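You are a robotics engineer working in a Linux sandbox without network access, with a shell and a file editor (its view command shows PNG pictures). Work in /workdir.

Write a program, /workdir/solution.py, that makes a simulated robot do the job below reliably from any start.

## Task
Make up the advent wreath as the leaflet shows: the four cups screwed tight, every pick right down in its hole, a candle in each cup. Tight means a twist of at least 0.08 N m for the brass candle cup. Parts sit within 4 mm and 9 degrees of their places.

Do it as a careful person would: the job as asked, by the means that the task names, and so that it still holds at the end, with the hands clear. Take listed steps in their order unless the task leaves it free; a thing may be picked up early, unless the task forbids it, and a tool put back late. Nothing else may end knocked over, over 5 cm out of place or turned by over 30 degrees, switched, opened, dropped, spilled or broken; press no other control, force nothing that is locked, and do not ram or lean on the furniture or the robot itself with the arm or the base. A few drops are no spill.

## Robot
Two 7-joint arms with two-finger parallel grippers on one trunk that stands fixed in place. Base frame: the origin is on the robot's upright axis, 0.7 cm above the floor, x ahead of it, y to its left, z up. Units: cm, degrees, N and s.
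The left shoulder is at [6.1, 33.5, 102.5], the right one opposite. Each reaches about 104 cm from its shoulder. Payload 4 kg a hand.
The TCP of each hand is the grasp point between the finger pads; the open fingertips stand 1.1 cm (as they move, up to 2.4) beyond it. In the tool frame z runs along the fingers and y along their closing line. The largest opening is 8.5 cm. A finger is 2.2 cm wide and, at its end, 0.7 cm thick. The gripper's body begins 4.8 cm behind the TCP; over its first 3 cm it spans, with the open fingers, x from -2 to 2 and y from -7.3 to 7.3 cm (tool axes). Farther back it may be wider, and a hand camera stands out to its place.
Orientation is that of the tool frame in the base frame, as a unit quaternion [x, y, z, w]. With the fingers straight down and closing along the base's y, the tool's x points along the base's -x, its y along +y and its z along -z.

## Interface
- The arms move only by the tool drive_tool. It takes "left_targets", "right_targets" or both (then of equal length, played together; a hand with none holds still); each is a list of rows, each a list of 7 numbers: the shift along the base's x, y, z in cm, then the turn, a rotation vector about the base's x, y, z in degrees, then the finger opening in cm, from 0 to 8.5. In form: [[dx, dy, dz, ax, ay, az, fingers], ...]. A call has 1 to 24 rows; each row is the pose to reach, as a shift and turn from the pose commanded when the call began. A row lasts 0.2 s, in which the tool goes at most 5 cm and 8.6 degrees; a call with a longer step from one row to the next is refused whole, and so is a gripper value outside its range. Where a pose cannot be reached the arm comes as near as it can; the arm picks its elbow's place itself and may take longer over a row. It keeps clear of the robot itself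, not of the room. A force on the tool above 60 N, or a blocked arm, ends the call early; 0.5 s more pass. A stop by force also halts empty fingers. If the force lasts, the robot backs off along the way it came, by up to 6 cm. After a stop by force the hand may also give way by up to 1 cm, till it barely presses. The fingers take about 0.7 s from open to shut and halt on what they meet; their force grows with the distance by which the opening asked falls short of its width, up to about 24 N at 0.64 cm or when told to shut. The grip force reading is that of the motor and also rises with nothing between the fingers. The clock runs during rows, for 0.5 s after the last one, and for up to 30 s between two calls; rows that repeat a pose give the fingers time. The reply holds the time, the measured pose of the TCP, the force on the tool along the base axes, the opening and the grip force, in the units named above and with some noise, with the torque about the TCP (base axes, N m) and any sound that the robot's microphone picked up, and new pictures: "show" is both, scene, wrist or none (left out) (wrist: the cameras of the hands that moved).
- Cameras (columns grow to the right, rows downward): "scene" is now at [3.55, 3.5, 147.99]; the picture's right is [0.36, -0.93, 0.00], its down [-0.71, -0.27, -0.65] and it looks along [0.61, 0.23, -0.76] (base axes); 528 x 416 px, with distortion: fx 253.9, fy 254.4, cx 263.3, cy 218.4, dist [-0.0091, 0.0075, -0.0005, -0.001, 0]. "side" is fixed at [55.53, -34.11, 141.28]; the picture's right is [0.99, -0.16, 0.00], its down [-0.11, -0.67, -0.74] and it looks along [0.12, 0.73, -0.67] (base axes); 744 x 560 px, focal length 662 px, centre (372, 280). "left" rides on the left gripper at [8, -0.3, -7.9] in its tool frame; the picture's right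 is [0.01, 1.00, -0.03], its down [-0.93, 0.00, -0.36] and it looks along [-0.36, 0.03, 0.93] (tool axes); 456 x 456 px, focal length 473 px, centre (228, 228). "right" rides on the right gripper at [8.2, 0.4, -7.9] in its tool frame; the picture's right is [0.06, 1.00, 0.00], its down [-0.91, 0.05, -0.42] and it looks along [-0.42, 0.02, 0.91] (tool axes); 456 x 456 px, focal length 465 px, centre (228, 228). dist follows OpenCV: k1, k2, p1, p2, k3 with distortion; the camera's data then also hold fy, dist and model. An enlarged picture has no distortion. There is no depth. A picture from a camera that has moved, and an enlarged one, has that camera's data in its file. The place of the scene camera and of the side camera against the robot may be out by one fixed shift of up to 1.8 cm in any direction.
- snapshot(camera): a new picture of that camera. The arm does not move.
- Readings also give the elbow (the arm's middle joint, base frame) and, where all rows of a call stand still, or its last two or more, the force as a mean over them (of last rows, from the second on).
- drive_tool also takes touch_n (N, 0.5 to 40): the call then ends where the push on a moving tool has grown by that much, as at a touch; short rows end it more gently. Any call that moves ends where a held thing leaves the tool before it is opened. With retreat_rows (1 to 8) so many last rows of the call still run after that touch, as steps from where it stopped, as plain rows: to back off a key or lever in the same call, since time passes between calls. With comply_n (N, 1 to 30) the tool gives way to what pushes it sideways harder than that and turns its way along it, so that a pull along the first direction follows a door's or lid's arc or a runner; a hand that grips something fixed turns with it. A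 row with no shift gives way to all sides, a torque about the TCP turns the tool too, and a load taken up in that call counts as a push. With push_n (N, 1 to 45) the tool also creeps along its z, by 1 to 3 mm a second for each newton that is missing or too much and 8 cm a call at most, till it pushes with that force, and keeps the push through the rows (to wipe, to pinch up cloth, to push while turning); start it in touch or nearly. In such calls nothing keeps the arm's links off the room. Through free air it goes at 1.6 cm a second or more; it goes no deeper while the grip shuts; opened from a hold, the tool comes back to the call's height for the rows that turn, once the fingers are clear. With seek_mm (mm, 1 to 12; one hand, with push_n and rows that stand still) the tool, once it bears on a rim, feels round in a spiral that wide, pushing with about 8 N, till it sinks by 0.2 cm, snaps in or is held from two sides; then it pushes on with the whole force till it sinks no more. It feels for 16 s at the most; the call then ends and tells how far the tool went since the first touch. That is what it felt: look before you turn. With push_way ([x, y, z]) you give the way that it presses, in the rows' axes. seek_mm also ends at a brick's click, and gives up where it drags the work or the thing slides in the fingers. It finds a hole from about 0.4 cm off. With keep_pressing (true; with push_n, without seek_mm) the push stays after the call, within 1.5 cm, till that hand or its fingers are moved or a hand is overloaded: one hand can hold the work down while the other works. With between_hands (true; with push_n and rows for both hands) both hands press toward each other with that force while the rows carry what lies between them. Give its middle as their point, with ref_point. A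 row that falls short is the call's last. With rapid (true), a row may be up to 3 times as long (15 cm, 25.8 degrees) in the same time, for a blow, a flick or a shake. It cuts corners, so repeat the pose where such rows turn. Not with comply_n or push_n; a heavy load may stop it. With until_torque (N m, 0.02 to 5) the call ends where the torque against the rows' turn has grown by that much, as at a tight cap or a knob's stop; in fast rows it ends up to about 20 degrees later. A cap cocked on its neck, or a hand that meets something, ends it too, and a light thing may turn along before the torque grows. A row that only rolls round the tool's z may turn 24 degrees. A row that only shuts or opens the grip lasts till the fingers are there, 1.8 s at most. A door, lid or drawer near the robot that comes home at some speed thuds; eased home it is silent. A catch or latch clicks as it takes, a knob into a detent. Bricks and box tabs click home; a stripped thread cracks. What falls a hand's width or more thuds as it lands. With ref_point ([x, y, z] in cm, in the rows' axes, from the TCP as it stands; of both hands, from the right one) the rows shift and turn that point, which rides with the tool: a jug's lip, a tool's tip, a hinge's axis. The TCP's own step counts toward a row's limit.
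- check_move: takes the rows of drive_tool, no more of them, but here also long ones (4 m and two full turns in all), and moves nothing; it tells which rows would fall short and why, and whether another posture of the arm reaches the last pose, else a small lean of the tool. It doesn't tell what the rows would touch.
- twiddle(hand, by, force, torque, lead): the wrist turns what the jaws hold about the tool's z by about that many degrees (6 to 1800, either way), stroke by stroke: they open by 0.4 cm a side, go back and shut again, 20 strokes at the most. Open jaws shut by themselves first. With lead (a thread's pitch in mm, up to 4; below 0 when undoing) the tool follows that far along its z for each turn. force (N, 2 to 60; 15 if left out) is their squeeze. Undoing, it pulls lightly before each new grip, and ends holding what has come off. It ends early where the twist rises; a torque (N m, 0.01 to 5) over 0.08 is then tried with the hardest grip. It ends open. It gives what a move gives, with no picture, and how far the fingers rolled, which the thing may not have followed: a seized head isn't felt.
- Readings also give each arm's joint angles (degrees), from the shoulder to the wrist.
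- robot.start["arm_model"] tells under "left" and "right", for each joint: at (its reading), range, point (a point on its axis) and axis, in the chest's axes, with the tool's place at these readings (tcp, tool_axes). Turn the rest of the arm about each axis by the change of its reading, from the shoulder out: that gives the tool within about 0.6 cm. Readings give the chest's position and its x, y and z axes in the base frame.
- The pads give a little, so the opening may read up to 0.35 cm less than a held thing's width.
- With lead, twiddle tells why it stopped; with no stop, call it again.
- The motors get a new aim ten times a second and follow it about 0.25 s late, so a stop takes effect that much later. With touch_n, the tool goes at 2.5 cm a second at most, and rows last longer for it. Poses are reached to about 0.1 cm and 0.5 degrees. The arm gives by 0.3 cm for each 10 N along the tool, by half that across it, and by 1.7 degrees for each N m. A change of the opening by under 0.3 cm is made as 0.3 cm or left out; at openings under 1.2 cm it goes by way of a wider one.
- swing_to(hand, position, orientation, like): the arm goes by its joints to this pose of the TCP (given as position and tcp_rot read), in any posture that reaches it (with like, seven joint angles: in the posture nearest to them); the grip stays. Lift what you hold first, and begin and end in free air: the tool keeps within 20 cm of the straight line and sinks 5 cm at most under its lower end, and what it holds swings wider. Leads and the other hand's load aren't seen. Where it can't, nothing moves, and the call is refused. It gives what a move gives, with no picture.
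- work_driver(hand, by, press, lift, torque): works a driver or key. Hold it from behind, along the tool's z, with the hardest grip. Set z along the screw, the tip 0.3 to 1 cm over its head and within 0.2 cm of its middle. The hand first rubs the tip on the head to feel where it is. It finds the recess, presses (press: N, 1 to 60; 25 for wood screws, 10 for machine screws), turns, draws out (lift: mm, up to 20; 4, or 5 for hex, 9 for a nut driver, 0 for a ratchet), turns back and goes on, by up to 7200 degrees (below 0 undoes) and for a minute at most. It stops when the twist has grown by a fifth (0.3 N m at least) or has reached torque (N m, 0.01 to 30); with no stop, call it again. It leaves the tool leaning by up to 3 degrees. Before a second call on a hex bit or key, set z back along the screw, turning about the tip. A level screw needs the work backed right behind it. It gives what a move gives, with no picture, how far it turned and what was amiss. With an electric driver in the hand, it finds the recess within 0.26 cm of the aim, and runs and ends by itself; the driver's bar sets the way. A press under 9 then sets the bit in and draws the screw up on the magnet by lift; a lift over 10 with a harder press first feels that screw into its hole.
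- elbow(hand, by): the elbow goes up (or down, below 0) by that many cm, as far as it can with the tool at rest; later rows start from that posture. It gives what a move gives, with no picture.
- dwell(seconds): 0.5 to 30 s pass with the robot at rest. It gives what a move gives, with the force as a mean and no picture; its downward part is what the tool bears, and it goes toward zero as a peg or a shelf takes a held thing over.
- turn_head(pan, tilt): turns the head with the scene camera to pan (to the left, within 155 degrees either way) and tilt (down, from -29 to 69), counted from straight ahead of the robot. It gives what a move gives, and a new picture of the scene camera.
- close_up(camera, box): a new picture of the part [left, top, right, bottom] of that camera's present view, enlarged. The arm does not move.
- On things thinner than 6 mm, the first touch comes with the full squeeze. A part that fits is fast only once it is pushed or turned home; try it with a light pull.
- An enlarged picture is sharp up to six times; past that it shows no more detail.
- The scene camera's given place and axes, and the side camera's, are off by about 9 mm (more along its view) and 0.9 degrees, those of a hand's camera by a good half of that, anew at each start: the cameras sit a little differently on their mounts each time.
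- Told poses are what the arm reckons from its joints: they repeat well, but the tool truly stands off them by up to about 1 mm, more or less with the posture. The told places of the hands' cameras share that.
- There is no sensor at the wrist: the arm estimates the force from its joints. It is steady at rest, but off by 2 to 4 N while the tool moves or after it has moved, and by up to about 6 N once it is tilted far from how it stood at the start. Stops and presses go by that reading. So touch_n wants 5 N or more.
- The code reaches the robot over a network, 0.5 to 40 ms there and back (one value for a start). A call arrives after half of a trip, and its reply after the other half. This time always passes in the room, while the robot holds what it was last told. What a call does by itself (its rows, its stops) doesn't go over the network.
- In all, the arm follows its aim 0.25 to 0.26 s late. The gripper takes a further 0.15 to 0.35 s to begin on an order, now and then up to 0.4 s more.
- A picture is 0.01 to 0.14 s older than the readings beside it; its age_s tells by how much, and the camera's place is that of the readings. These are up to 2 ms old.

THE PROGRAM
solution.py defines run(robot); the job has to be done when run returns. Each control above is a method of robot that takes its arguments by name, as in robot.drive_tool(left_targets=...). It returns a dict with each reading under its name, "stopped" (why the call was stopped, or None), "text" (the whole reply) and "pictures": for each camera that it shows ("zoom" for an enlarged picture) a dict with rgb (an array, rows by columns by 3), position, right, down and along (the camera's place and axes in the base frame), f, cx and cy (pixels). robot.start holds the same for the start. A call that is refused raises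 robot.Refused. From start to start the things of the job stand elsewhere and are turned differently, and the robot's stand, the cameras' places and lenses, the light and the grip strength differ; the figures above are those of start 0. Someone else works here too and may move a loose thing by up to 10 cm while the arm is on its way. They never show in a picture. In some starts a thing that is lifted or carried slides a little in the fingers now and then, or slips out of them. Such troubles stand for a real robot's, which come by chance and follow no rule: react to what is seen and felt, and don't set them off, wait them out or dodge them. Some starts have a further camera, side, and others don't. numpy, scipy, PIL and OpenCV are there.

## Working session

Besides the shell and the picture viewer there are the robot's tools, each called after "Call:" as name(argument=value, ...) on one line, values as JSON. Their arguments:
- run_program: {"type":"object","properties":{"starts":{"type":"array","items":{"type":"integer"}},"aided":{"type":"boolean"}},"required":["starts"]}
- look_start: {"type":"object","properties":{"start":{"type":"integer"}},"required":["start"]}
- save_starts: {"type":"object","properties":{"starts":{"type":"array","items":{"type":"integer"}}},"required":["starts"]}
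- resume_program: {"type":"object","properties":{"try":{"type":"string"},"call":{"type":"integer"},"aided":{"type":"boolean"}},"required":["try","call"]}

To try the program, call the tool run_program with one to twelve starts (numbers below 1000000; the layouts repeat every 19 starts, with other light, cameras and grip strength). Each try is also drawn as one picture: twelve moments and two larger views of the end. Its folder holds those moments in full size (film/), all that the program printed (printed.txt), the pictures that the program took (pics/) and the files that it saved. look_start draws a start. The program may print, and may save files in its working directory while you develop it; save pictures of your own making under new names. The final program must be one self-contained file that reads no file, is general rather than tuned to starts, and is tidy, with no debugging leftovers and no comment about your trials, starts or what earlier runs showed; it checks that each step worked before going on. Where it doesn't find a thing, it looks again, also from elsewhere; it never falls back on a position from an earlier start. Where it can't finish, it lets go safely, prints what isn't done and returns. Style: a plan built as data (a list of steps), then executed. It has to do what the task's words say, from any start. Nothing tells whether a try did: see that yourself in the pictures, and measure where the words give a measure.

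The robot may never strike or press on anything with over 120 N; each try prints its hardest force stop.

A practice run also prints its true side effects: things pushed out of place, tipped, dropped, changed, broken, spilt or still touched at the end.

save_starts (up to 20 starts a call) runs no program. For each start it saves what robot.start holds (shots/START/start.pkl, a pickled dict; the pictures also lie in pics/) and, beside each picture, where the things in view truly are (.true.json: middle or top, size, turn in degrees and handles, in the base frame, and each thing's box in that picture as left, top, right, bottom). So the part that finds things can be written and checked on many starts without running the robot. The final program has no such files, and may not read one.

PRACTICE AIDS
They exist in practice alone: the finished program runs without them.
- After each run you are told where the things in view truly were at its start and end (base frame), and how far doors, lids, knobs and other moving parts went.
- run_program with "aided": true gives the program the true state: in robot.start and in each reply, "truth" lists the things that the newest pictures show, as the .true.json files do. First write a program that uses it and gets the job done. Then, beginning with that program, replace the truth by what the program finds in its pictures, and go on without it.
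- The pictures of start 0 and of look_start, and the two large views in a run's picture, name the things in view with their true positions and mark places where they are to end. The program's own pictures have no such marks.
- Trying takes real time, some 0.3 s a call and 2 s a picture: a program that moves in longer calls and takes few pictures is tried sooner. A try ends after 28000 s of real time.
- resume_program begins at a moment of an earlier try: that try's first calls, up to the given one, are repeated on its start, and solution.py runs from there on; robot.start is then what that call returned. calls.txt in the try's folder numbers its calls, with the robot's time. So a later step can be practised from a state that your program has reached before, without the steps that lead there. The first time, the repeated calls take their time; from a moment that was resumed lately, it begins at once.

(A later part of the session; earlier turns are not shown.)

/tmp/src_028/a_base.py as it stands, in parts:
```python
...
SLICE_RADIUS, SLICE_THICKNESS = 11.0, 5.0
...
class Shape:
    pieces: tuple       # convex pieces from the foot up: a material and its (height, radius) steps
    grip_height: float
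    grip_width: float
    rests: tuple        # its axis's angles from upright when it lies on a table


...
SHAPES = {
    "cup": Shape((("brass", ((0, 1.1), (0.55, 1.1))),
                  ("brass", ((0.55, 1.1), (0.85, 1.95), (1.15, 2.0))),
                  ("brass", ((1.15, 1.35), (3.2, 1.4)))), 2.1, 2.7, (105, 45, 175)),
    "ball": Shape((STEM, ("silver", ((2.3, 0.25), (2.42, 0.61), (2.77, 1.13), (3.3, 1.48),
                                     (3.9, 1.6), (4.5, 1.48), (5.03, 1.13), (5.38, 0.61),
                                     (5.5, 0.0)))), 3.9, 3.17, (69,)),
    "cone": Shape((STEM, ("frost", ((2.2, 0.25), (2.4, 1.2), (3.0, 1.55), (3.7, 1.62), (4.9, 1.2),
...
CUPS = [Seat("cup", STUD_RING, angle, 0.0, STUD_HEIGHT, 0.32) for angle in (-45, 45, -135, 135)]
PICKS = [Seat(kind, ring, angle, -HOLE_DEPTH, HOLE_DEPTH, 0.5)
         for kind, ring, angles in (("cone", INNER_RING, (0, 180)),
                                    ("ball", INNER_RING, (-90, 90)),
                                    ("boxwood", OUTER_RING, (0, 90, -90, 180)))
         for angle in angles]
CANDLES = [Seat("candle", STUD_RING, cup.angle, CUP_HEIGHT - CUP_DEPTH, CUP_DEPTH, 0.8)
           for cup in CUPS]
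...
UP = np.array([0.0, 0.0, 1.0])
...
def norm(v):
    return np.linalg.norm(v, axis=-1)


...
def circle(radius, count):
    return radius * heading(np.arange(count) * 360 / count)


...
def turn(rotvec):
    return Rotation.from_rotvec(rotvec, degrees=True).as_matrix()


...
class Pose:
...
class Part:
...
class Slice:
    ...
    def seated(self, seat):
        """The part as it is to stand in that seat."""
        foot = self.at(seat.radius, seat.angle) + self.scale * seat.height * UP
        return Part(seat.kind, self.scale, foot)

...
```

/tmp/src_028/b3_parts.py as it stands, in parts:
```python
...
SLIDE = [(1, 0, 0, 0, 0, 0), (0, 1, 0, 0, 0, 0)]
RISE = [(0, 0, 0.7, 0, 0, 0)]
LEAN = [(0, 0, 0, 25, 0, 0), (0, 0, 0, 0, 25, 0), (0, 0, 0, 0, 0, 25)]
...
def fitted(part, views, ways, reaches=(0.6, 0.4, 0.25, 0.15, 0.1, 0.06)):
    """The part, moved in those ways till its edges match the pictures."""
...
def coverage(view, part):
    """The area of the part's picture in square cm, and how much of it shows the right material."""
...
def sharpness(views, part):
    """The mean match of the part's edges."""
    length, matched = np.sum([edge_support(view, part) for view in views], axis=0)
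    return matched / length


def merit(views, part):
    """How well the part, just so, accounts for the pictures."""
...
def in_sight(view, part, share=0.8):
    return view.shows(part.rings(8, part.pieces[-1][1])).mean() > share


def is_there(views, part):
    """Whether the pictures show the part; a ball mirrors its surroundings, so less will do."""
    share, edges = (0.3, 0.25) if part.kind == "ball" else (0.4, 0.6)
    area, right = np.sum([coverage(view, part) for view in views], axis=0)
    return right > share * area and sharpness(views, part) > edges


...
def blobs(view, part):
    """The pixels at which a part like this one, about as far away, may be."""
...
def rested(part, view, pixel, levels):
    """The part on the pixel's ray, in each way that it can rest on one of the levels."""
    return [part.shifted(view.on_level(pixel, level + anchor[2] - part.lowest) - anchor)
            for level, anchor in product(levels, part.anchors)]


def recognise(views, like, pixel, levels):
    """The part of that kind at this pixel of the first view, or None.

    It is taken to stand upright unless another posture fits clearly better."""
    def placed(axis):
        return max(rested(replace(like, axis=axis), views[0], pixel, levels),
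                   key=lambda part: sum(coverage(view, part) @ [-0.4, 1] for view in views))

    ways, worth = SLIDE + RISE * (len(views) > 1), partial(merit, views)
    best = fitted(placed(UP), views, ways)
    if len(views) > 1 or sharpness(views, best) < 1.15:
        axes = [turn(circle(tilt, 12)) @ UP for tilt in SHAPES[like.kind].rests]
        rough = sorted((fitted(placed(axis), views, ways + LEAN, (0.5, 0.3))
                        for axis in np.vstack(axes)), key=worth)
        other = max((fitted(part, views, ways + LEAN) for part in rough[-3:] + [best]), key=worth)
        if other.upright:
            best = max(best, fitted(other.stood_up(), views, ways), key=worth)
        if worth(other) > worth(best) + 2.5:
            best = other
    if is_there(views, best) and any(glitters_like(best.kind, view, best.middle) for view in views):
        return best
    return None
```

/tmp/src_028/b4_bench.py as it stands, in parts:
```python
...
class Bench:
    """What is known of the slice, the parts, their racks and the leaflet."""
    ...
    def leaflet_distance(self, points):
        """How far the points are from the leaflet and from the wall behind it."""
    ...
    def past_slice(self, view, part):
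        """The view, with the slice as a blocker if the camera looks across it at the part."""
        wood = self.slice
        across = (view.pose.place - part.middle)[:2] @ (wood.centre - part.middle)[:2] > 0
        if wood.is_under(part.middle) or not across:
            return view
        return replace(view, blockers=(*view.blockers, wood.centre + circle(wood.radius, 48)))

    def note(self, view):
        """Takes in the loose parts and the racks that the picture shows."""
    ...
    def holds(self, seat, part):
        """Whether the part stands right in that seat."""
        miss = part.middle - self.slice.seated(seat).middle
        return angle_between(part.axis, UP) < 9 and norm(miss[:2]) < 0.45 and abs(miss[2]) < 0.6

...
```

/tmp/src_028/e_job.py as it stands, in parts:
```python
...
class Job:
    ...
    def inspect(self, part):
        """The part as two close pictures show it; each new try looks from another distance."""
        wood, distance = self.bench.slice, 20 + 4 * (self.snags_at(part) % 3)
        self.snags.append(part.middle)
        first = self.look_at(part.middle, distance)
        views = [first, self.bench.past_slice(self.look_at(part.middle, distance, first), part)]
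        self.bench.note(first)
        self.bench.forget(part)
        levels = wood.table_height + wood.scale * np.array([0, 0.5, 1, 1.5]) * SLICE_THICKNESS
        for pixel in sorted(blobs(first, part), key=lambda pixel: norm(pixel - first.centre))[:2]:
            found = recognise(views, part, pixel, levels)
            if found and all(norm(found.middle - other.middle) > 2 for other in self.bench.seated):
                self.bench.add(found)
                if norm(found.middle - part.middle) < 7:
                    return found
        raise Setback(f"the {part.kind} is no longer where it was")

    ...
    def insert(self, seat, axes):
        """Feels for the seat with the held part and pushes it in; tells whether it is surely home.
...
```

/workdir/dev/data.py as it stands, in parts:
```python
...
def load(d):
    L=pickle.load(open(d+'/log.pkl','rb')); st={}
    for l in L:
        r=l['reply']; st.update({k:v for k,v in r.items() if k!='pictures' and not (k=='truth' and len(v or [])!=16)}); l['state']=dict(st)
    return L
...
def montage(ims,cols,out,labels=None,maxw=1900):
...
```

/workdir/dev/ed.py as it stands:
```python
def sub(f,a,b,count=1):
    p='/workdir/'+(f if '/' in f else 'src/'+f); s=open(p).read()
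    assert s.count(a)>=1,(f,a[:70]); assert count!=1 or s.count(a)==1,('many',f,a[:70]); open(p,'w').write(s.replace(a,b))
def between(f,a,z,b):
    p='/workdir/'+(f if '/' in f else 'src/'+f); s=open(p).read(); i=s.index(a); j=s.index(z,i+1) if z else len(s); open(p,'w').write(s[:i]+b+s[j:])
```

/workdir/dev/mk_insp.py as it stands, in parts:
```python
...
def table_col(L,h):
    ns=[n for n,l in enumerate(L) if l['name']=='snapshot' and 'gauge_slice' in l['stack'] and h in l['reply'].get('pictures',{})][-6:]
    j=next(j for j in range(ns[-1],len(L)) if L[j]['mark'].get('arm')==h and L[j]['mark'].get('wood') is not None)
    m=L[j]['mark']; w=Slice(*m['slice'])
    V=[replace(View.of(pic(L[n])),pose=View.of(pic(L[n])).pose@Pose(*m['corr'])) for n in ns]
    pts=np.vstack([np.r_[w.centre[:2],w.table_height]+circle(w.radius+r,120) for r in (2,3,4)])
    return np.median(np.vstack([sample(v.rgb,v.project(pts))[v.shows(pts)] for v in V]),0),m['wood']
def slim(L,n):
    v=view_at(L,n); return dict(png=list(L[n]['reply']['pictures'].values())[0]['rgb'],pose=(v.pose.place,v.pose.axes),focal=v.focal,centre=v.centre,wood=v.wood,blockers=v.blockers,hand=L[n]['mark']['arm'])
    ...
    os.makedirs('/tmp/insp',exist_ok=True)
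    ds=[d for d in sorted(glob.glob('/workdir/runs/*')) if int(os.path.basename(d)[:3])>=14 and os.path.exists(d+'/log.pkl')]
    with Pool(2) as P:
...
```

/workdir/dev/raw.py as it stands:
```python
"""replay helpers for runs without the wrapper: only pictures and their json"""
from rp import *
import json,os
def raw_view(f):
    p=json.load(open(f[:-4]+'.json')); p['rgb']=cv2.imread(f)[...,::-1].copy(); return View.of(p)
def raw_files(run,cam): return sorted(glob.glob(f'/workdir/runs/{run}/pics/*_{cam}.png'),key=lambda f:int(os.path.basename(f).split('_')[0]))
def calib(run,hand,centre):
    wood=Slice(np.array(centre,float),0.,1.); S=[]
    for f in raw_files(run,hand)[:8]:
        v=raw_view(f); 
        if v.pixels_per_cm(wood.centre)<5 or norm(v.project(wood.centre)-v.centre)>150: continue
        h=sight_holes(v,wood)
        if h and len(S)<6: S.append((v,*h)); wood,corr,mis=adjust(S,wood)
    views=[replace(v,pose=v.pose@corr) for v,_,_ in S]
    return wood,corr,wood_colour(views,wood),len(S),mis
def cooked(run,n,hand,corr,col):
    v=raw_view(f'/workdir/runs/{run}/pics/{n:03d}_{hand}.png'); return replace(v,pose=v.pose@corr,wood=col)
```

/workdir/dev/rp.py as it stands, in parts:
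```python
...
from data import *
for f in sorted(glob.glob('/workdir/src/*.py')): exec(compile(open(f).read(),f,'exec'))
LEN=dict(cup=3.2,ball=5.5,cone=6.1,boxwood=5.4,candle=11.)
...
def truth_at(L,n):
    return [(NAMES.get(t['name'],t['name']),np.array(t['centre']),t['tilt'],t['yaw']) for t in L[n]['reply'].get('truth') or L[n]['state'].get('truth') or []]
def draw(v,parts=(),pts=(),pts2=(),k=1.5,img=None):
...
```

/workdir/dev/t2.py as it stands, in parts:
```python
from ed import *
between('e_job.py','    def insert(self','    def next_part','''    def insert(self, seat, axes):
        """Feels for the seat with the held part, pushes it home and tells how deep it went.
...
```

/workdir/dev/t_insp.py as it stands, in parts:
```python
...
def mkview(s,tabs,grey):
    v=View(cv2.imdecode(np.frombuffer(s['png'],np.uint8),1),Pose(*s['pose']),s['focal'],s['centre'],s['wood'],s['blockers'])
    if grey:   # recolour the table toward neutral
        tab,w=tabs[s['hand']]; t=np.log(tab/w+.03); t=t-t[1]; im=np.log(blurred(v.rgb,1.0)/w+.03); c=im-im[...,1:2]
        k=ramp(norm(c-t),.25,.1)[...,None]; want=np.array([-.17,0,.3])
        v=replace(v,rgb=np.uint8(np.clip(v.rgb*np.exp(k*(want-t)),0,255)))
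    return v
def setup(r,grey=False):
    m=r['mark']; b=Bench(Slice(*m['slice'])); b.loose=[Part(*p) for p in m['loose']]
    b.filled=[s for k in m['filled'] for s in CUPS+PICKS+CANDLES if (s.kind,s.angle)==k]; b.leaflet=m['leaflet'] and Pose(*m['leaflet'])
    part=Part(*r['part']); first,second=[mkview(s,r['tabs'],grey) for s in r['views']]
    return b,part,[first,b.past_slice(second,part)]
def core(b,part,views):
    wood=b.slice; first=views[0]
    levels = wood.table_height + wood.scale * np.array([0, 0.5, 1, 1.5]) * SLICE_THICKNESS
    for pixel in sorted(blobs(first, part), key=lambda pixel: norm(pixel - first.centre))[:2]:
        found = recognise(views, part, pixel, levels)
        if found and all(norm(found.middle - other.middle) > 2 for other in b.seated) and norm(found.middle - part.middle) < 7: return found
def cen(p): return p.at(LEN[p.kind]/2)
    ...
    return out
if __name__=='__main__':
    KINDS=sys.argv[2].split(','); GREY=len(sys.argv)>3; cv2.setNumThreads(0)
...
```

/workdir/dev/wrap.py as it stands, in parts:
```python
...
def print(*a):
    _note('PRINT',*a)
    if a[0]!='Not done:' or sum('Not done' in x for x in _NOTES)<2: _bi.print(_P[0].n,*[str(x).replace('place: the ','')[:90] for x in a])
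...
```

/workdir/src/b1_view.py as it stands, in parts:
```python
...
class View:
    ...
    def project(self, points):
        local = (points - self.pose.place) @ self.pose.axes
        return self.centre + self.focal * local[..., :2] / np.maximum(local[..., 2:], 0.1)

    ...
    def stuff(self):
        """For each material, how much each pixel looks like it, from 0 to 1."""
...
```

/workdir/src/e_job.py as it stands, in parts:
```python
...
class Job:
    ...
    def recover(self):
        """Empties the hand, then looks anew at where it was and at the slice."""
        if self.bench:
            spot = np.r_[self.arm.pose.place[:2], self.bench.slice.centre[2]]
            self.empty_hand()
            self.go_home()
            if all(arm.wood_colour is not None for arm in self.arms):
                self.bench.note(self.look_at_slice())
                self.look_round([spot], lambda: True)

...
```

```bash
cd /workdir/dev && export OMP_NUM_THREADS=1 OPENBLAS_NUM_THREADS=1; diff -r /tmp/src_028 ../src; cat > /tmp/c.py <<'E'
import sys; sys.path.insert(0,'/workdir/dev')
from t_insp import *
from raw import calib,cooked
def rec(run,n): return next(r for r in pickle.load(open(f'/tmp/insp/{run}.pkl','rb')) if r['n']==n)
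ims=[]
for run,n in (('023_start85',516),('018_start52',589),('022_start79',782),('022_start82',557),('025_start87',629)):
    r=rec(run,n); b,part,vs=setup(r); f=core(b,part,vs); print(run,n,f and (f.middle,f.axis),[t[1:] for t in r['truth'] if t[0]=='ball'],b.slice.table_height)
    ims+=[draw(vs[0],[f],k=1),draw(vs[0],k=1,img=vs[0].stuff['silver']+.5*vs[0].stuff['leaf']),draw(vs[1],[f],k=1),draw(vs[1],k=1,img=vs[1].stuff['silver']+.5*vs[1].stuff['leaf'])]
montage(ims,4,'/workdir/v/a.png',maxw=1500)
E
python3 /tmp/c.py
```

```text
diff -r /tmp/src_028/b1_view.py ../src/b1_view.py
94a95,100
>     def contrast(self):
>         """The square of the tones' slope round each pixel."""
>         down, right = np.gradient(self.tones, axis=(0, 1))
>         return blurred((right ** 2 + down ** 2).sum(axis=-1), 1.0)
> 
>     @cached_property
98d103
<         power = blurred((right ** 2 + down ** 2).sum(axis=-1), 1.0)
100c105
<         return doubled / (power + 3 * np.median(power) + 1e-6)[..., None]
---
>         return doubled / (self.contrast + 3 * np.median(self.contrast) + 1e-6)[..., None]
112a118
>         busy = cv2.erode(cv2.dilate(ramp(np.sqrt(self.contrast), 0.05, 0.1), disc(25)), disc(31))
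116,117c122,123
<                 "silver": grey,
<                 "frost": np.maximum(grey, brown),
---
>                 "silver": busy * grey,
>                 "frost": busy * np.maximum(grey, brown),
023_start85 516 (array([56.51, 36.42, 78.39]), array([0., 0., 1.])) [(array([56.7, 36.5, 78.3]), 0, -129.0), (array([69.7, 42.9, 78.3]), 0, 64.0)] 74.86433428560217
018_start52 589 (array([71.3 ,  8.31, 74.63]), array([-0.09, -0.94,  0.33])) [(array([67.2, -8. , 78.7]), 0, 116.0), (array([71.3,  9.1, 75.3]), 123, -31.0)] 73.12979622882133
022_start79 782 (array([69.94, 26.31, 74.31]), array([-0.45,  0.53,  0.72])) [(array([57.4,  0.7, 74.5]), 69, 177.0), (array([70.6, 25.3, 74.5]), 69, 40.0)] 73.31192741851591
022_start82 557 (array([32.29,  7.73, 75.68]), array([ 0.98, -0.18,  0.08])) [(array([32. ,  7.9, 76.7]), 158, -37.0), (array([46.4, 17.1, 77.4]), 0, 98.0)] 74.16441417999872
025_start87 629 (array([75.28, 18.66, 79.37]), array([0.97, 0.11, 0.2 ])) [(array([75.9, 11.9, 79.5]), 0, 29.0), (array([74.5, 18.3, 80. ]), 69, 91.0)] 73.66875627610486
```

View /workdir/v/a.png

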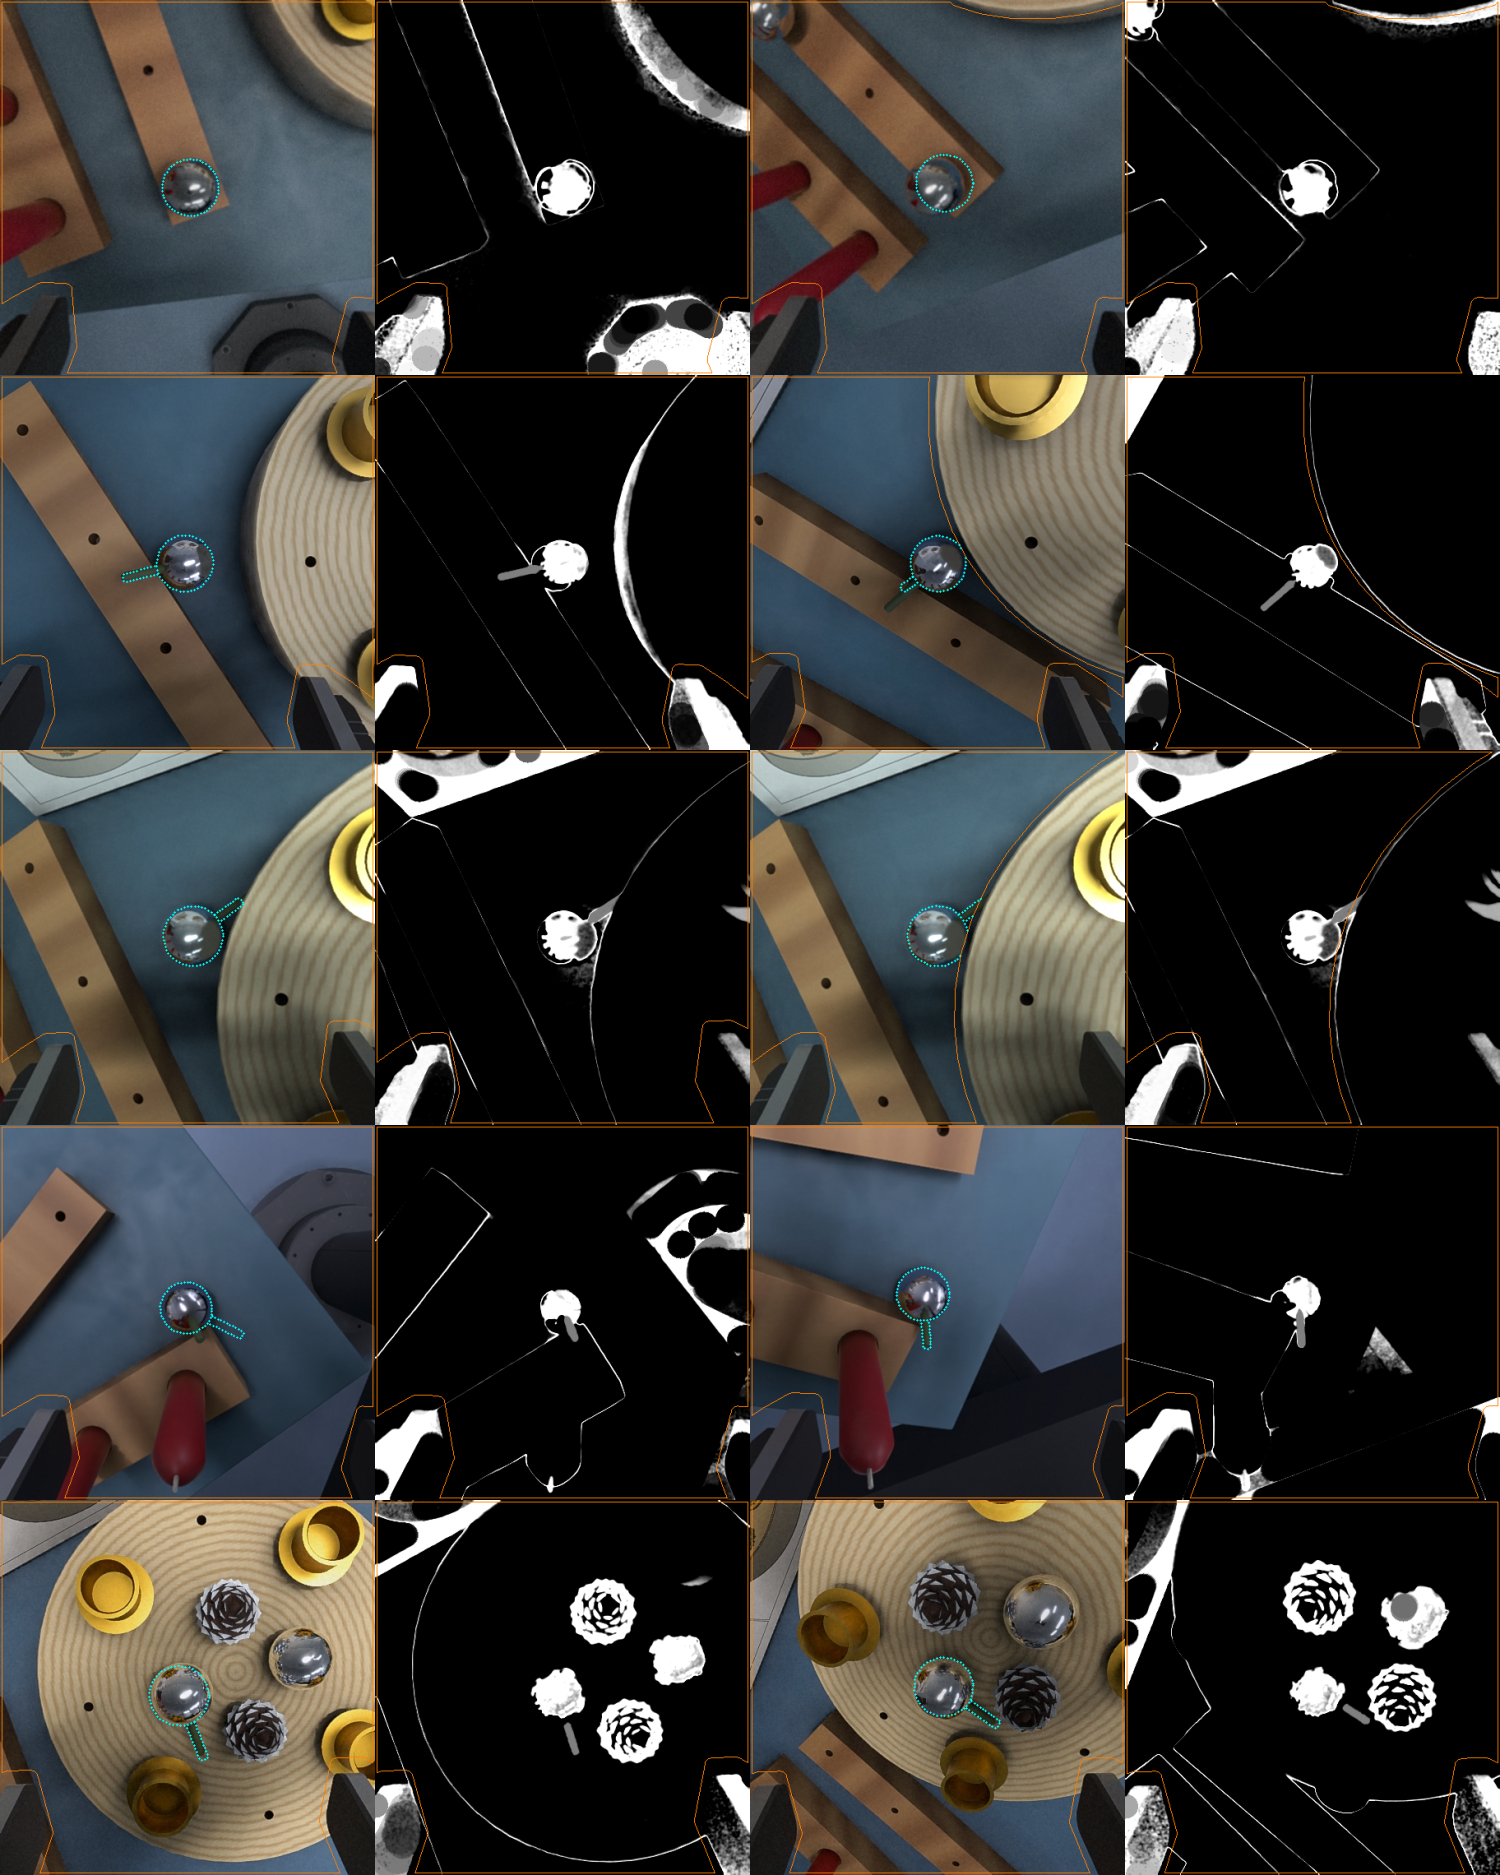

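```bash
cd /workdir/dev && export OMP_NUM_THREADS=1 OPENBLAS_NUM_THREADS=1; python3 - <<'E'
from ed import *
between('b3_parts.py','''    def placed(axis):''','''        other = max(''','''    def placed(axis):
        """The part on each of the levels, the one whose colours fit best first."""
        return sorted(rested(replace(like, axis=axis), views[0], pixel, levels),
                      key=lambda part: sum(coverage(view, part) @ [0.4, -1] for view in views))

    ways, worth = SLIDE + RISE * (len(views) > 1), partial(merit, views)
    best = max((fitted(part, views, ways) for part in placed(UP)[:3]), key=worth)
    if len(views) > 1 or sharpness(views, best) < 1.15:
        axes = [turn(circle(tilt, 12)) @ UP for tilt in SHAPES[like.kind].rests]
        rough = sorted((fitted(placed(axis)[0], views, ways + LEAN, (0.5, 0.3))
                        for axis in np.vstack(axes)), key=worth)
''')
sub('a_base.py','3.9, 3.17, (69,)),','3.9, 3.17, (69, 115, 150)),')
sub('a_base.py',"its axis's angles from upright when it lies on a table","its axis's angles from upright when it has fallen, the commonest first")
sub('e_job.py','''        levels = wood.table_height + wood.scale * np.array([0, 0.5, 1, 1.5]) * SLICE_THICKNESS
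''','''        levels = wood.table_height + wood.scale * np.linspace(0, 1.5 * SLICE_THICKNESS, 10)
''')
E
python3 t_insp.py n2 ball,cone; cat > /tmp/a.py <<'E'
import sys; sys.path.insert(0,'/workdir/dev')
from raw import *
run='028_start117'
wood,corr,col,n,mis=calib(run,'left',[66.4,12.4,78.6]); print(wood,col,n,mis)
ims=[]
for a,b in ((498,500),(509,511),(518,520),(537,539),(550,552),(567,569),(580,582),(595,597),(608,610),(618,620)):
    vs=[cooked(run,k,'left',corr,col) for k in (a,b)]
    part=Part('ball',wood.scale,np.array([67.5,32.6,73.9]) if a<560 else np.array([55.3,23.4,72]))
    levels = wood.table_height + wood.scale * np.linspace(0, 1.5 * SLICE_THICKNESS, 10)
    B=sorted(blobs(vs[0],part),key=lambda p:norm(p-vs[0].centre))[:2]
    fs=[recognise(vs,part,p,levels) for p in B]; print(a,B,[f and (f.middle,f.axis) for f in fs])
    ims+= [draw(vs[0],[f for f in fs if f],k=1),draw(vs[1],[f for f in fs if f],k=1)]
montage(ims,4,'/workdir/v/a.png',maxw=1300)
E
python3 /tmp/a.py
```

```text
ball up {'ok': 167, 'absent': 5} cpu 0.9 err 0.153
ball lying {'ok': 42, 'wrong': 2, 'absent': 3} cpu 0.9 err 0.208
cone up {'ok': 163, 'absent': 7} cpu 0.7 err 0.157
cone lying {'ok': 82, 'absent': 3} cpu 0.7 err 0.184
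022_start79:782 ball wrong 1.1 25 t69; 025_start87:629 ball wrong 1.0 10 t69
Slice(centre=array([66.31, 12.46, 78.58]), yaw=np.float64(-6.803240133304217), scale=np.float64(1.0655475934018874)) [252. 235. 195.] 6 0.5084237000669987
498 [array([226., 224.]), array([  0., 358.])] [(array([67.37, 32.53, 78.04]), array([0., 0., 1.])), None]
509 [array([228., 226.]), array([  9., 342.])] [(array([67.39, 32.51, 78.08]), array([0., 0., 1.])), None]
518 [array([227., 226.]), array([206.,  41.])] [(array([67.41, 32.53, 78.1 ]), array([0., 0., 1.])), None]
537 [array([227., 226.]), array([ 12., 339.])] [(array([67.38, 32.54, 78.03]), array([0., 0., 1.])), None]
550 [array([231., 223.]), array([ 13., 338.])] [(array([67.35, 32.55, 77.96]), array([0., 0., 1.])), None]
567 [array([173., 152.]), array([390., 393.])] [(array([55.55, 22.47, 74.72]), array([ 0.37, -0.75, -0.54])), None]
580 [array([228., 231.]), array([  9., 339.])] [(array([55.57, 22.44, 74.82]), array([ 0.37, -0.76, -0.53])), (array([51.95, 33.  , 77.72]), array([0., 0., 1.]))]
595 [array([236., 244.]), array([418.,  83.])] [(array([55.56, 22.42, 74.81]), array([ 0.37, -0.76, -0.54])), None]
608 [array([206., 273.]), array([ 61., 318.])] [(array([55.52, 22.48, 74.7 ]), array([ 0.36, -0.73, -0.57])), None]
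618 [array([206., 265.]), array([350., 119.])] [(array([56.41, 22.97, 76.4 ]), array([0., 0., 1.])), None]
```

View /workdir/v/a.png

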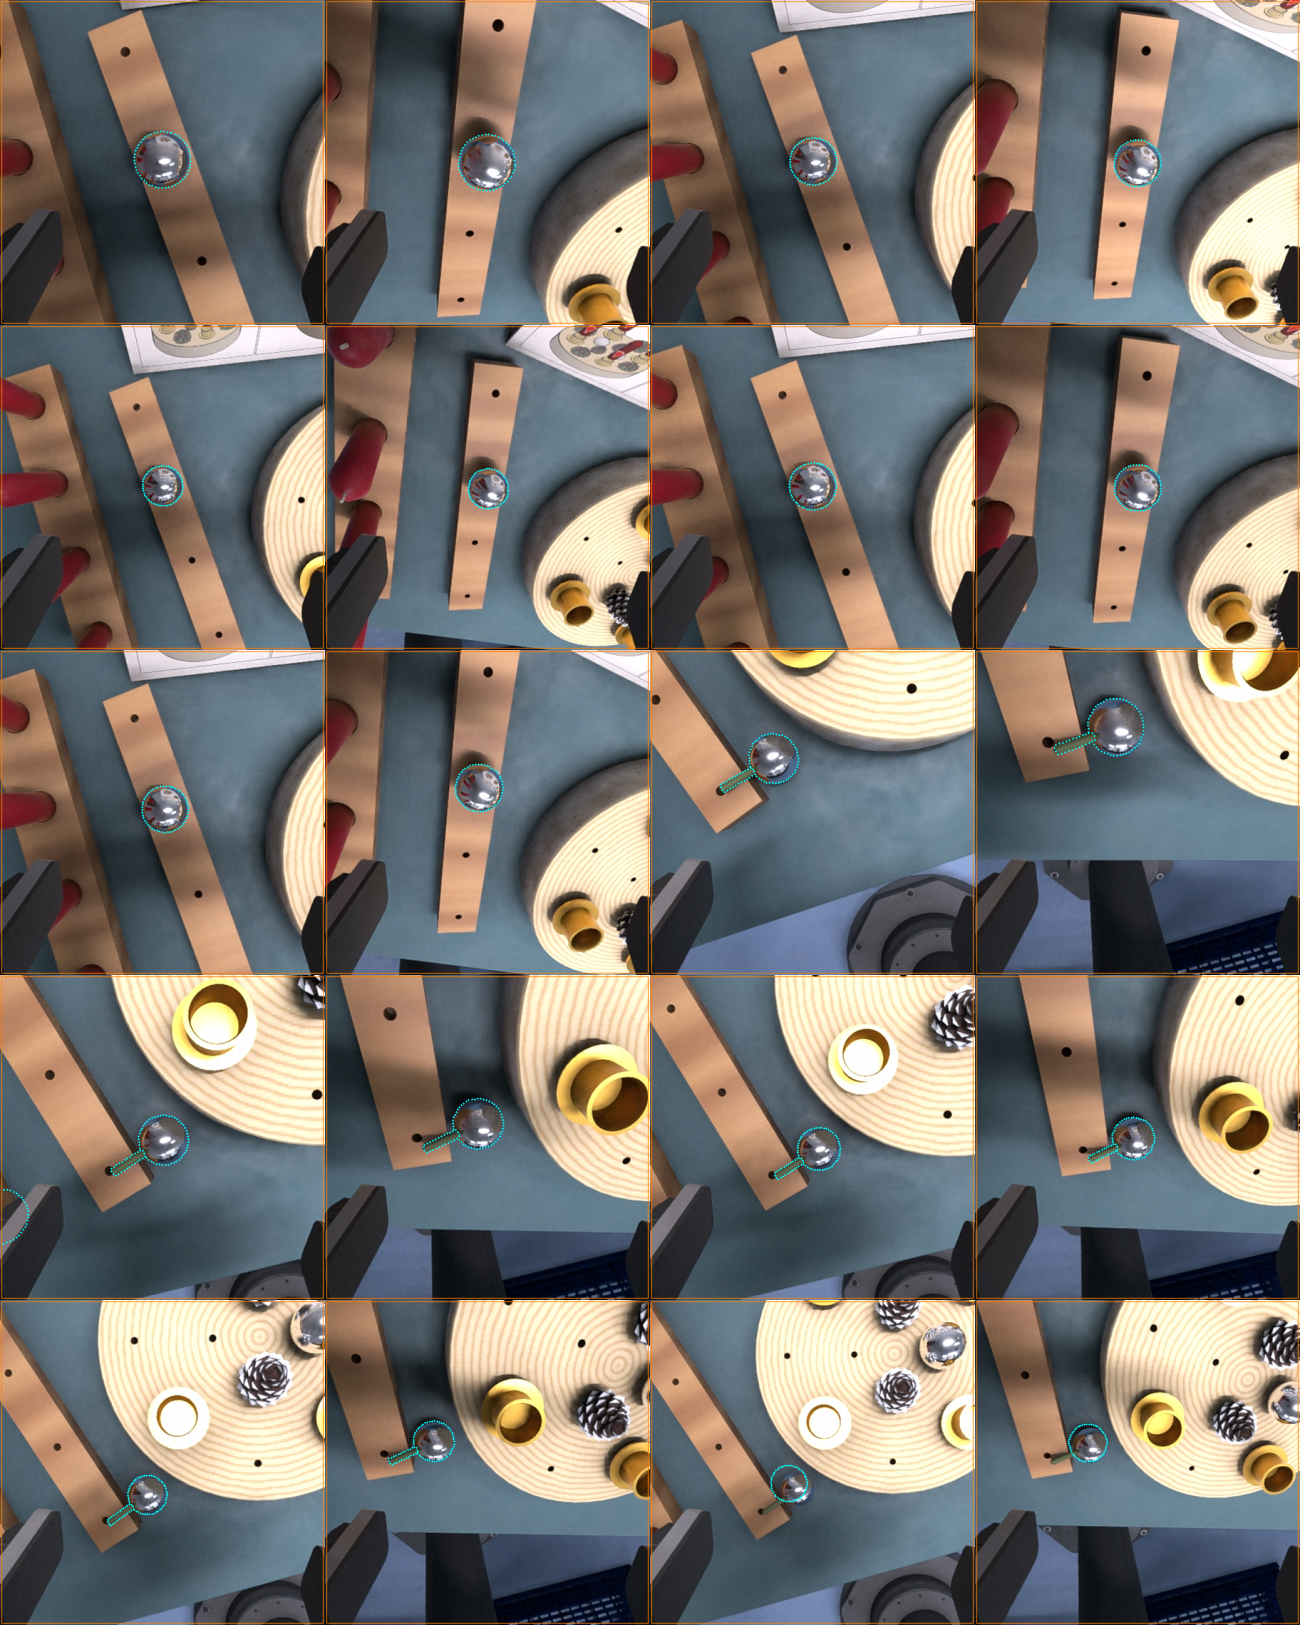

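```bash
cd /workdir/dev && export OMP_NUM_THREADS=1 OPENBLAS_NUM_THREADS=1; sed -i 's/np.array(\[0, 0.5, 1, 1.5\]) \* SLICE_THICKNESS/np.linspace(0, 1.5 * SLICE_THICKNESS, 4 if "028" in SRC else 10)/' t_insp.py; sed -i "s#^for f in sorted(glob.glob('/workdir/src/\*.py'))#import os; SRC=os.environ.get('SRC','/workdir/src')\nfor f in sorted(glob.glob(SRC+'/*.py'))#" rp.py; head -6 rp.py
cat > mk_other.py <<'E'
"""dataset of survey views, slice looks and grip checks"""
from mk_insp import *
def one(d):
    try: L=load(d); tabs={h:table_col(L,h) for h in ('left','right')}
    except Exception as e: return d,repr(e)
    R=[]
    for n,l in enumerate(L):
        if l['name']!='snapshot' or not l['mark'] or l['mark']['wood'] is None: continue
        st=l['stack']; what='survey' if 'survey' in st else 'slice' if 'look_at_slice' in st else 'grip' if 'grip' in st and 'take' in st else None
        if not what: continue
        m=l['mark']
        if what=='survey': m=L[next(j for j in range(n,len(L)) if 'survey' not in L[j]['stack'] or j==len(L)-1)]['mark']
        if what=='slice' and len(m['filled'])<4: continue
        R.append(dict(run=os.path.basename(d),n=n,what=what,view=slim(L,n),mark=m,truth=truth_at(L,n),tabs=tabs))
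    pickle.dump(R,open(f'/tmp/other/{os.path.basename(d)}.pkl','wb')); load.cache_clear(); return d,len(R)
if __name__=='__main__':
    os.makedirs('/tmp/other',exist_ok=True); ds={}
    for d in sorted(glob.glob('/workdir/runs/*')):
        if int(os.path.basename(d)[:3])>=14 and os.path.exists(d+'/log.pkl'): ds[d.split('start')[1]]=d
    with Pool(2) as P: print(sum(r[1] for r in P.imap(one,ds.values()) if isinstance(r[1],int)))
E
cat > t_other.py <<'E'
from t_insp import *
def bench_of(m):
    b=Bench(Slice(*m['slice'])); b.loose=[Part(*p) for p in m['loose']]
    b.filled=[s for k in m['filled'] for s in CUPS+PICKS+CANDLES if (s.kind,s.angle)==k]; b.leaflet=m['leaflet'] and Pose(*m['leaflet']); return b
def one(f):
    out=[]; R=pickle.load(open(f,'rb')); S=[r for r in R if r['what']=='survey']
    if S and 'survey' in WHAT:
        b=bench_of(S[-1]['mark']); b.loose=[]
        for r in S: b.note(mkview(r['view'],r['tabs'],GREY))
        T=[t for t in S[-1]['truth'] if t[0] in SHAPES]
        for t in T:
            e=min([norm(cen(p)-t[1]) for p in b.loose if p.kind==t[0]],default=99); out.append((r['run'],r['n'],'survey',t[0],'ok' if e<1.5 else 'missed',round(e,1)))
        for p in b.loose:
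            if p.kind!='cup' and min([norm(cen(p)-t[1]) for t in T if t[0]==p.kind])>1.5: out.append((r['run'],r['n'],'survey',p.kind,'ghost',cen(p).round(0)))
    for r in R:
        if r['what']=='survey' or r['what'] not in WHAT: continue
        b=bench_of(r['mark']); v=None
        if r['what']=='slice':
            v=mkview(r['view'],r['tabs'],GREY)
            for s in PICKS[:4]:
                p=b.slice.seated(s); e=min([norm(cen(p)-t[1])+t[2]/20 for t in r['truth'] if t[0]==s.kind],default=99)
                if .5<e<3: continue
                q=fitted(p,[v],SLIDE); c=coverage(v,q); seen=is_there([v],q) and b.holds(s,q)
                out.append((r['run'],r['n'],'slice',s.kind,('ok' if seen else 'missed') if e<1 else ('ghost' if seen else 'ok_empty'),round(c[1]/(c[0]+1e-6),2),round(sharpness([v],q),2)))
        elif b.loose:
            p=min(b.loose,key=lambda p:norm(p.middle+4.5*UP-r['mark']['aim'][0]))
            if p.kind not in ('ball','cone') or not p.upright: continue
            v=b.past_slice(mkview(r['view'],r['tabs'],GREY),p)
            if not in_sight(v,p,.25): continue
            e=min([norm(cen(p)-t[1]) for t in r['truth'] if t[0]==p.kind],default=99); q=fitted(p,[v],SLIDE); c=coverage(v,q); seen=norm(q.middle-p.middle)<=.7 and is_there([v],q)
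            out.append((r['run'],r['n'],'grip',p.kind,('ok' if seen else 'missed') if e<1 else ('ghost' if seen else 'ok_empty'),round(c[1]/(c[0]+1e-6),2),round(sharpness([v],q),2)))
    return out
if __name__=='__main__':
    WHAT=sys.argv[1].split(','); GREY=len(sys.argv)>2; cv2.setNumThreads(0)
    with Pool(2) as P: R=sum(P.map(one,sorted(glob.glob('/tmp/other/*.pkl')),1),[])
    for k in sorted({r[2:4] for r in R}):
        Q=[r for r in R if r[2:4]==k]; print(k,dict(collections.Counter(r[4] for r in Q)),*([np.percentile([r[i] for r in Q if r[4] in('ok','missed')],[1,5,50]) for i in (5,6)] if k[0]!='survey' else []))
    print('; '.join(' '.join(map(str,r)) for r in R if r[4][:2]!='ok')[:2500])
E
python3 mk_other.py; df -h /tmp | tail -1; time (SRC=/tmp/src_028 python3 t_other.py slice,grip;  python3 t_other.py slice,grip)
```

```text
"""replay helpers for runs made with dev/wrap.py"""
import sys; sys.path.insert(0,'/workdir/dev')
from data import *
import os; SRC=os.environ.get('SRC','/workdir/src')
for f in sorted(glob.glob(SRC+'/*.py')): exec(compile(open(f).read(),f,'exec'))
LEN=dict(cup=3.2,ball=5.5,cone=6.1,boxwood=5.4,candle=11.)
2363
/dev/vda        252G   15G   67G  18% /
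('grip', 'ball') {'ok': 109} [0.48 0.55 0.64] [0.66 0.76 0.86]
('grip', 'cone') {'ok': 115} [0.73 0.78 0.88] [1.21 1.27 1.39]
('slice', 'ball') {'ok_empty': 626, 'ok': 1170, 'missed': 1, 'ghost': 1} [0.5  0.52 0.57] [0.42 0.46 0.59]
('slice', 'cone') {'ok_empty': 348, 'ok': 1449, 'missed': 1} [0.91 0.92 0.96] [1.2  1.27 1.48]
014_start8 376 slice ball missed 0.6 0.42; 020_start90 780 slice cone missed 0.3 0.64; 024_start75 817 slice ball ghost 0.55 0.46
('grip', 'ball') {'ok': 109} [0.42 0.44 0.56] [0.66 0.76 0.87]
('grip', 'cone') {'ok': 115} [0.72 0.77 0.88] [1.26 1.3  1.42]
('slice', 'ball') {'ok_empty': 626, 'ok': 1170, 'missed': 1, 'ghost': 1} [0.5  0.52 0.57] [0.42 0.46 0.59]
('slice', 'cone') {'ok_empty': 348, 'ok': 1449, 'missed': 1} [0.91 0.92 0.96] [1.2  1.27 1.48]
014_start8 376 slice ball missed 0.6 0.42; 020_start90 780 slice cone missed 0.3 0.64; 024_start75 817 slice ball ghost 0.55 0.46
real	1m29.850s
user	2m43.371s
sys	0m6.486s
```

```bash
cd /workdir/dev && export OMP_NUM_THREADS=1 OPENBLAS_NUM_THREADS=1; time (SRC=/tmp/src_028 python3 t_other.py survey;  python3 t_other.py survey; python3 t_other.py survey,grip grey)
```

```text
('survey', 'ball') {'ok': 126, 'ghost': 7}
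('survey', 'boxwood') {'ok': 252}
('survey', 'candle') {'ok': 249, 'ghost': 6, 'missed': 3}
('survey', 'cone') {'ok': 126}
('survey', 'cup') {'ok': 189}
014_start2 42 survey candle ghost [ 86. -39.  79.]; 014_start8 49 survey candle missed 7.3; 014_start8 49 survey candle ghost [ 95. -38.  80.]; 019_start71 42 survey ball ghost [ 84. -19.  76.]; 020_start73 42 survey ball ghost [84. 13. 76.]; 020_start73 42 survey ball ghost [31. 28. 76.]; 021_start80 42 survey ball ghost [87. -5. 76.]; 021_start89 42 survey ball ghost [ 81. -25.  77.]; 022_start82 42 survey ball ghost [82. 10. 77.]; 022_start82 42 survey candle ghost [ 89. -29.  80.]; 023_start76 42 survey ball ghost [85. 11. 76.]; 024_start93 42 survey candle missed 7.0; 024_start93 42 survey candle ghost [100. -32.  75.]; 025_start101 42 survey candle ghost [ 89. -30.  80.]; 027_start112 49 survey candle missed 6.8; 027_start112 49 survey candle ghost [ 97. -30.  81.]
('survey', 'ball') {'ok': 126, 'ghost': 14}
('survey', 'boxwood') {'ok': 252}
('survey', 'candle') {'ok': 249, 'ghost': 6, 'missed': 3}
('survey', 'cone') {'ok': 126, 'ghost': 6}
('survey', 'cup') {'ok': 189}
014_start11 60 survey ball ghost [92.  7. 77.]; 014_start2 42 survey candle ghost [ 86. -39.  79.]; 014_start8 49 survey candle missed 7.2; 014_start8 49 survey candle ghost [ 95. -38.  80.]; 016_start13 42 survey cone ghost [95.  8. 77.]; 016_start57 42 survey ball ghost [85. 10. 76.]; 017_start7 42 survey ball ghost [41.  9. 76.]; 019_start67 42 survey ball ghost [84.  6. 77.]; 019_start71 42 survey ball ghost [ 84. -19.  76.]; 020_start73 42 survey ball ghost [84. 13. 76.]; 021_start78 42 survey ball ghost [82.  2. 76.]; 021_start80 42 survey ball ghost [87. -5. 76.]; 021_start89 42 survey ball ghost [ 81. -25.  77.]; 021_start91 42 survey cone ghost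 [ 36. -20.  77.]; 021_start91 42 survey cone ghost [41.  5. 78.]; 021_start91 42 survey cone ghost [95. 13. 78.]; 022_start82 42 survey ball ghost [82. 10. 77.]; 022_start82 42 survey candle ghost [ 89. -29.  80.]; 023_start76 42 survey ball ghost [85. 11. 76.]; 024_start77 43 survey cone ghost [96. 32. 77.]; 024_start93 42 survey candle missed 7.0; 024_start93 42 survey candle ghost [100. -32.  75.]; 025_start101 42 survey candle ghost [ 89. -30.  80.]; 025_start108 42 survey ball ghost [ 81. -25.  77.]; 025_start108 42 survey cone ghost [95.  9. 77.]; 027_start103 42 survey ball ghost [83.  6. 77.]; 027_start111 42 survey ball ghost [84. 13. 76.]; 027_start112 49 survey candle missed 6.8; 027_start112 49 survey candle ghost [ 97. -30.  81.]
Still running in the background as job /tmp/bash_jobs.1000/2b13b9259d89 (pid 12006).
```

```bash
cd /workdir/dev && export OMP_NUM_THREADS=1 OPENBLAS_NUM_THREADS=1; cat > /tmp/g.py <<'E'
import sys; sys.path.insert(0,'/workdir/dev')
from t_other import *
import t_other
def one(f):
    out=[]; R=pickle.load(open(f,'rb')); S=[r for r in R if r['what']=='survey']
    if not S: return out
    b=bench_of(S[-1]['mark']); T=[t for t in S[-1]['truth'] if t[0] in SHAPES]
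    for r in S:
        b.loose=[]; v=mkview(r['view'],r['tabs'],False); b.note(v)
        for p in b.loose:
            if p.kind in('cup','boxwood'): continue
            ghost=min([norm(cen(p)-t[1]) for t in T if t[0]==p.kind])>1.5; c=coverage(v,p)
            im=cv2.getRectSubPix(draw(v,[p],k=1.5),(200,200),tuple(1.5*v.project(p.middle))) if ghost else None
            out.append((r['run'],r['n'],p.kind,ghost,c[1]/c[0],sharpness([v],p),merit([v],p),p.upright,float(b.leaflet_distance(p.middle)),im))
    return out
cv2.setNumThreads(0)
with Pool(2) as P: R=sum(P.map(one,sorted(glob.glob('/tmp/other/*.pkl')),1),[])
pickle.dump(R,open('/tmp/g.pkl','wb'))
for k in ('ball','cone','candle'):
    Q=np.array([r[4:9] for r in R if r[2]==k and not r[3]],float); print(k,len(Q)); print(np.percentile(Q,[0,1,5,50],axis=0))
G=sorted([r for r in R if r[3]],key=lambda r:r[2])
montage([r[-1] for r in G],9,'/workdir/v/a.png',['%s %.2f %.2f %.1f %d L%.1f'%(r[2][:3],*r[4:9]) for r in G])
E
sleep 100; cat /tmp/bash_jobs.1000/2b13b9259d89/stdout | tail -8 | cut -c1-600; python3 /tmp/g.py
```

```text
('survey', 'cup') {'ok': 189}
014_start2 42 survey candle ghost [ 86. -39.  79.]; 014_start8 49 survey candle missed 7.3; 014_start8 49 survey candle ghost [ 95. -38.  80.]; 019_start71 42 survey ball ghost [ 84. -19.  76.]; 020_start73 42 survey ball ghost [84. 13. 76.]; 020_start73 42 survey ball ghost [31. 28. 76.]; 021_start80 42 survey ball ghost [87. -5. 76.]; 021_start89 42 survey ball ghost [ 81. -25.  77.]; 022_start82 42 survey ball ghost [82. 10. 77.]; 022_start82 42 survey candle ghost [ 89. -29.  80.]; 023_start76 42 survey ball ghost [85. 11. 76.]; 024_start93 42 survey candle missed 7.0; 024_start93 42 surve
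('survey', 'ball') {'ok': 126, 'ghost': 14}
('survey', 'boxwood') {'ok': 252}
('survey', 'candle') {'ok': 249, 'ghost': 6, 'missed': 3}
('survey', 'cone') {'ok': 126, 'ghost': 6}
('survey', 'cup') {'ok': 189}
014_start11 60 survey ball ghost [92.  7. 77.]; 014_start2 42 survey candle ghost [ 86. -39.  79.]; 014_start8 49 survey candle missed 7.2; 014_start8 49 survey candle ghost [ 95. -38.  80.]; 016_start13 42 survey cone ghost [95.  8. 77.]; 016_start57 42 survey ball ghost [85. 10. 76.]; 017_start7 42 survey ball ghost [41.  9. 76.]; 019_start67 42 survey ball ghost [84.  6. 77.]; 019_start71 42 survey ball ghost [ 84. -19.  76.]; 020_start73 42 survey ball ghost [84. 13. 76.]; 021_start78 42 survey ball ghost [82.  2. 76.]; 021_start80 42 survey ball ghost [87. -5. 76.]; 021_start89 42 survey 
ball 348
[[ 0.46  0.51  1.37  1.   10.06]
 [ 0.55  0.53  2.79  1.   10.17]
 [ 0.6   0.57  3.43  1.   10.87]
 [ 0.7   0.78  5.96  1.   16.  ]]
cone 298
[[ 0.88  1.23 13.94  1.    4.53]
 [ 0.91  1.25 14.61  1.    4.78]
 [ 0.93  1.32 15.84  1.    5.31]
 [ 0.96  1.49 18.06  1.   17.36]]
candle 372
[[ 0.7   1.37 10.46  1.    4.17]
 [ 0.74  1.42 11.76  1.    5.09]
 [ 0.77  1.48 13.94  1.    8.56]
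 [ 0.86  1.64 18.57  1.   17.9 ]]
```

```bash
tail -9 /tmp/bash_jobs.1000/2b13b9259d89/stdout | cut -c1-1200
```

```text
014_start11 60 survey ball ghost [92.  7. 77.]; 014_start2 42 survey candle ghost [ 86. -39.  79.]; 014_start8 49 survey candle missed 7.2; 014_start8 49 survey candle ghost [ 95. -38.  80.]; 016_start13 42 survey cone ghost [95.  8. 77.]; 016_start57 42 survey ball ghost [85. 10. 76.]; 017_start7 42 survey ball ghost [41.  9. 76.]; 019_start67 42 survey ball ghost [84.  6. 77.]; 019_start71 42 survey ball ghost [ 84. -19.  76.]; 020_start73 42 survey ball ghost [84. 13. 76.]; 021_start78 42 survey ball ghost [82.  2. 76.]; 021_start80 42 survey ball ghost [87. -5. 76.]; 021_start89 42 survey ball ghost [ 81. -25.  77.]; 021_start91 42 survey cone ghost [ 36. -20.  77.]; 021_start91 42 survey cone ghost [41.  5. 78.]; 021_start91 42 survey cone ghost [95. 13. 78.]; 022_start82 42 survey ball ghost [82. 10. 77.]; 022_start82 42 survey candle ghost [ 89. -29.  80.]; 023_start76 42 survey ball ghost [85. 11. 76.]; 024_start77 43 survey cone ghost [96. 32. 77.]; 024_start93 42 survey candle missed 7.0; 024_start93 42 survey candle ghost [100. -32.  75.]; 025_start101 42 survey candle ghost [ 89. -30.  80.]; 025_start108 42 survey ball ghost [ 81. -25.  77.]; 025_start108 42 survey cone
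('grip', 'ball') {'ok': 109} [0.48 0.5  0.62] [0.68 0.77 0.87]
('grip', 'cone') {'ok': 115} [0.72 0.77 0.89] [1.25 1.29 1.39]
('survey', 'ball') {'ok': 126, 'ghost': 16}
('survey', 'boxwood') {'ok': 252}
('survey', 'candle') {'ok': 249, 'ghost': 6, 'missed': 3}
('survey', 'cone') {'ok': 126, 'ghost': 5}
('survey', 'cup') {'ok': 189}
014_start11 60 survey ball ghost [92.  7. 77.]; 014_start2 42 survey candle ghost [ 86. -39.  79.]; 014_start6 42 survey ball ghost [ 68. -23.  77.]; 014_start8 49 survey candle missed 7.3; 014_start8 49 survey candle ghost [ 95. -38.  80.]; 016_start13 42 survey cone ghost [95.  8. 77.]; 016_start57 42 survey ball ghost [85. 10. 76.]; 019_start69 42 survey cone ghost [37.  1. 75.]; 020_start73 42 survey ball ghost [84. 13. 76.]; 020_start73 42 survey ball ghost [31. 28. 76.]; 021_start78 42 survey ball ghost [82.  2. 76.]; 021_start80 42 survey ball ghost [87. -5. 76.]; 021_start80 42 survey ball ghost [36.  1. 74.]; 021_start89 42 survey ball ghost [ 81. -25.  77.]; 021_start91 42 survey cone ghost [95. 13. 78.]; 021_start95 42 survey ball ghost [38.  7. 76.]; 021_start96 43 survey ball ghost [39.  6. 76.]; 022_start82 42 survey ball ghost [82. 10. 77.]; 022_start82 42 survey candle ghost [ 89. -29.  80.]; 023_start76 42 survey ball ghost [85. 11. 76.]; 024_start93 42 survey candle missed 6.9; 024_start93 42 survey candle ghost [ 96. -31.  81.]; 025_start101 42 survey candle ghost [ 89. -30.  80.]; 025_start106 60 survey cone ghost [36.  0. 76.]; 025_start108 42 survey cone ghost
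```

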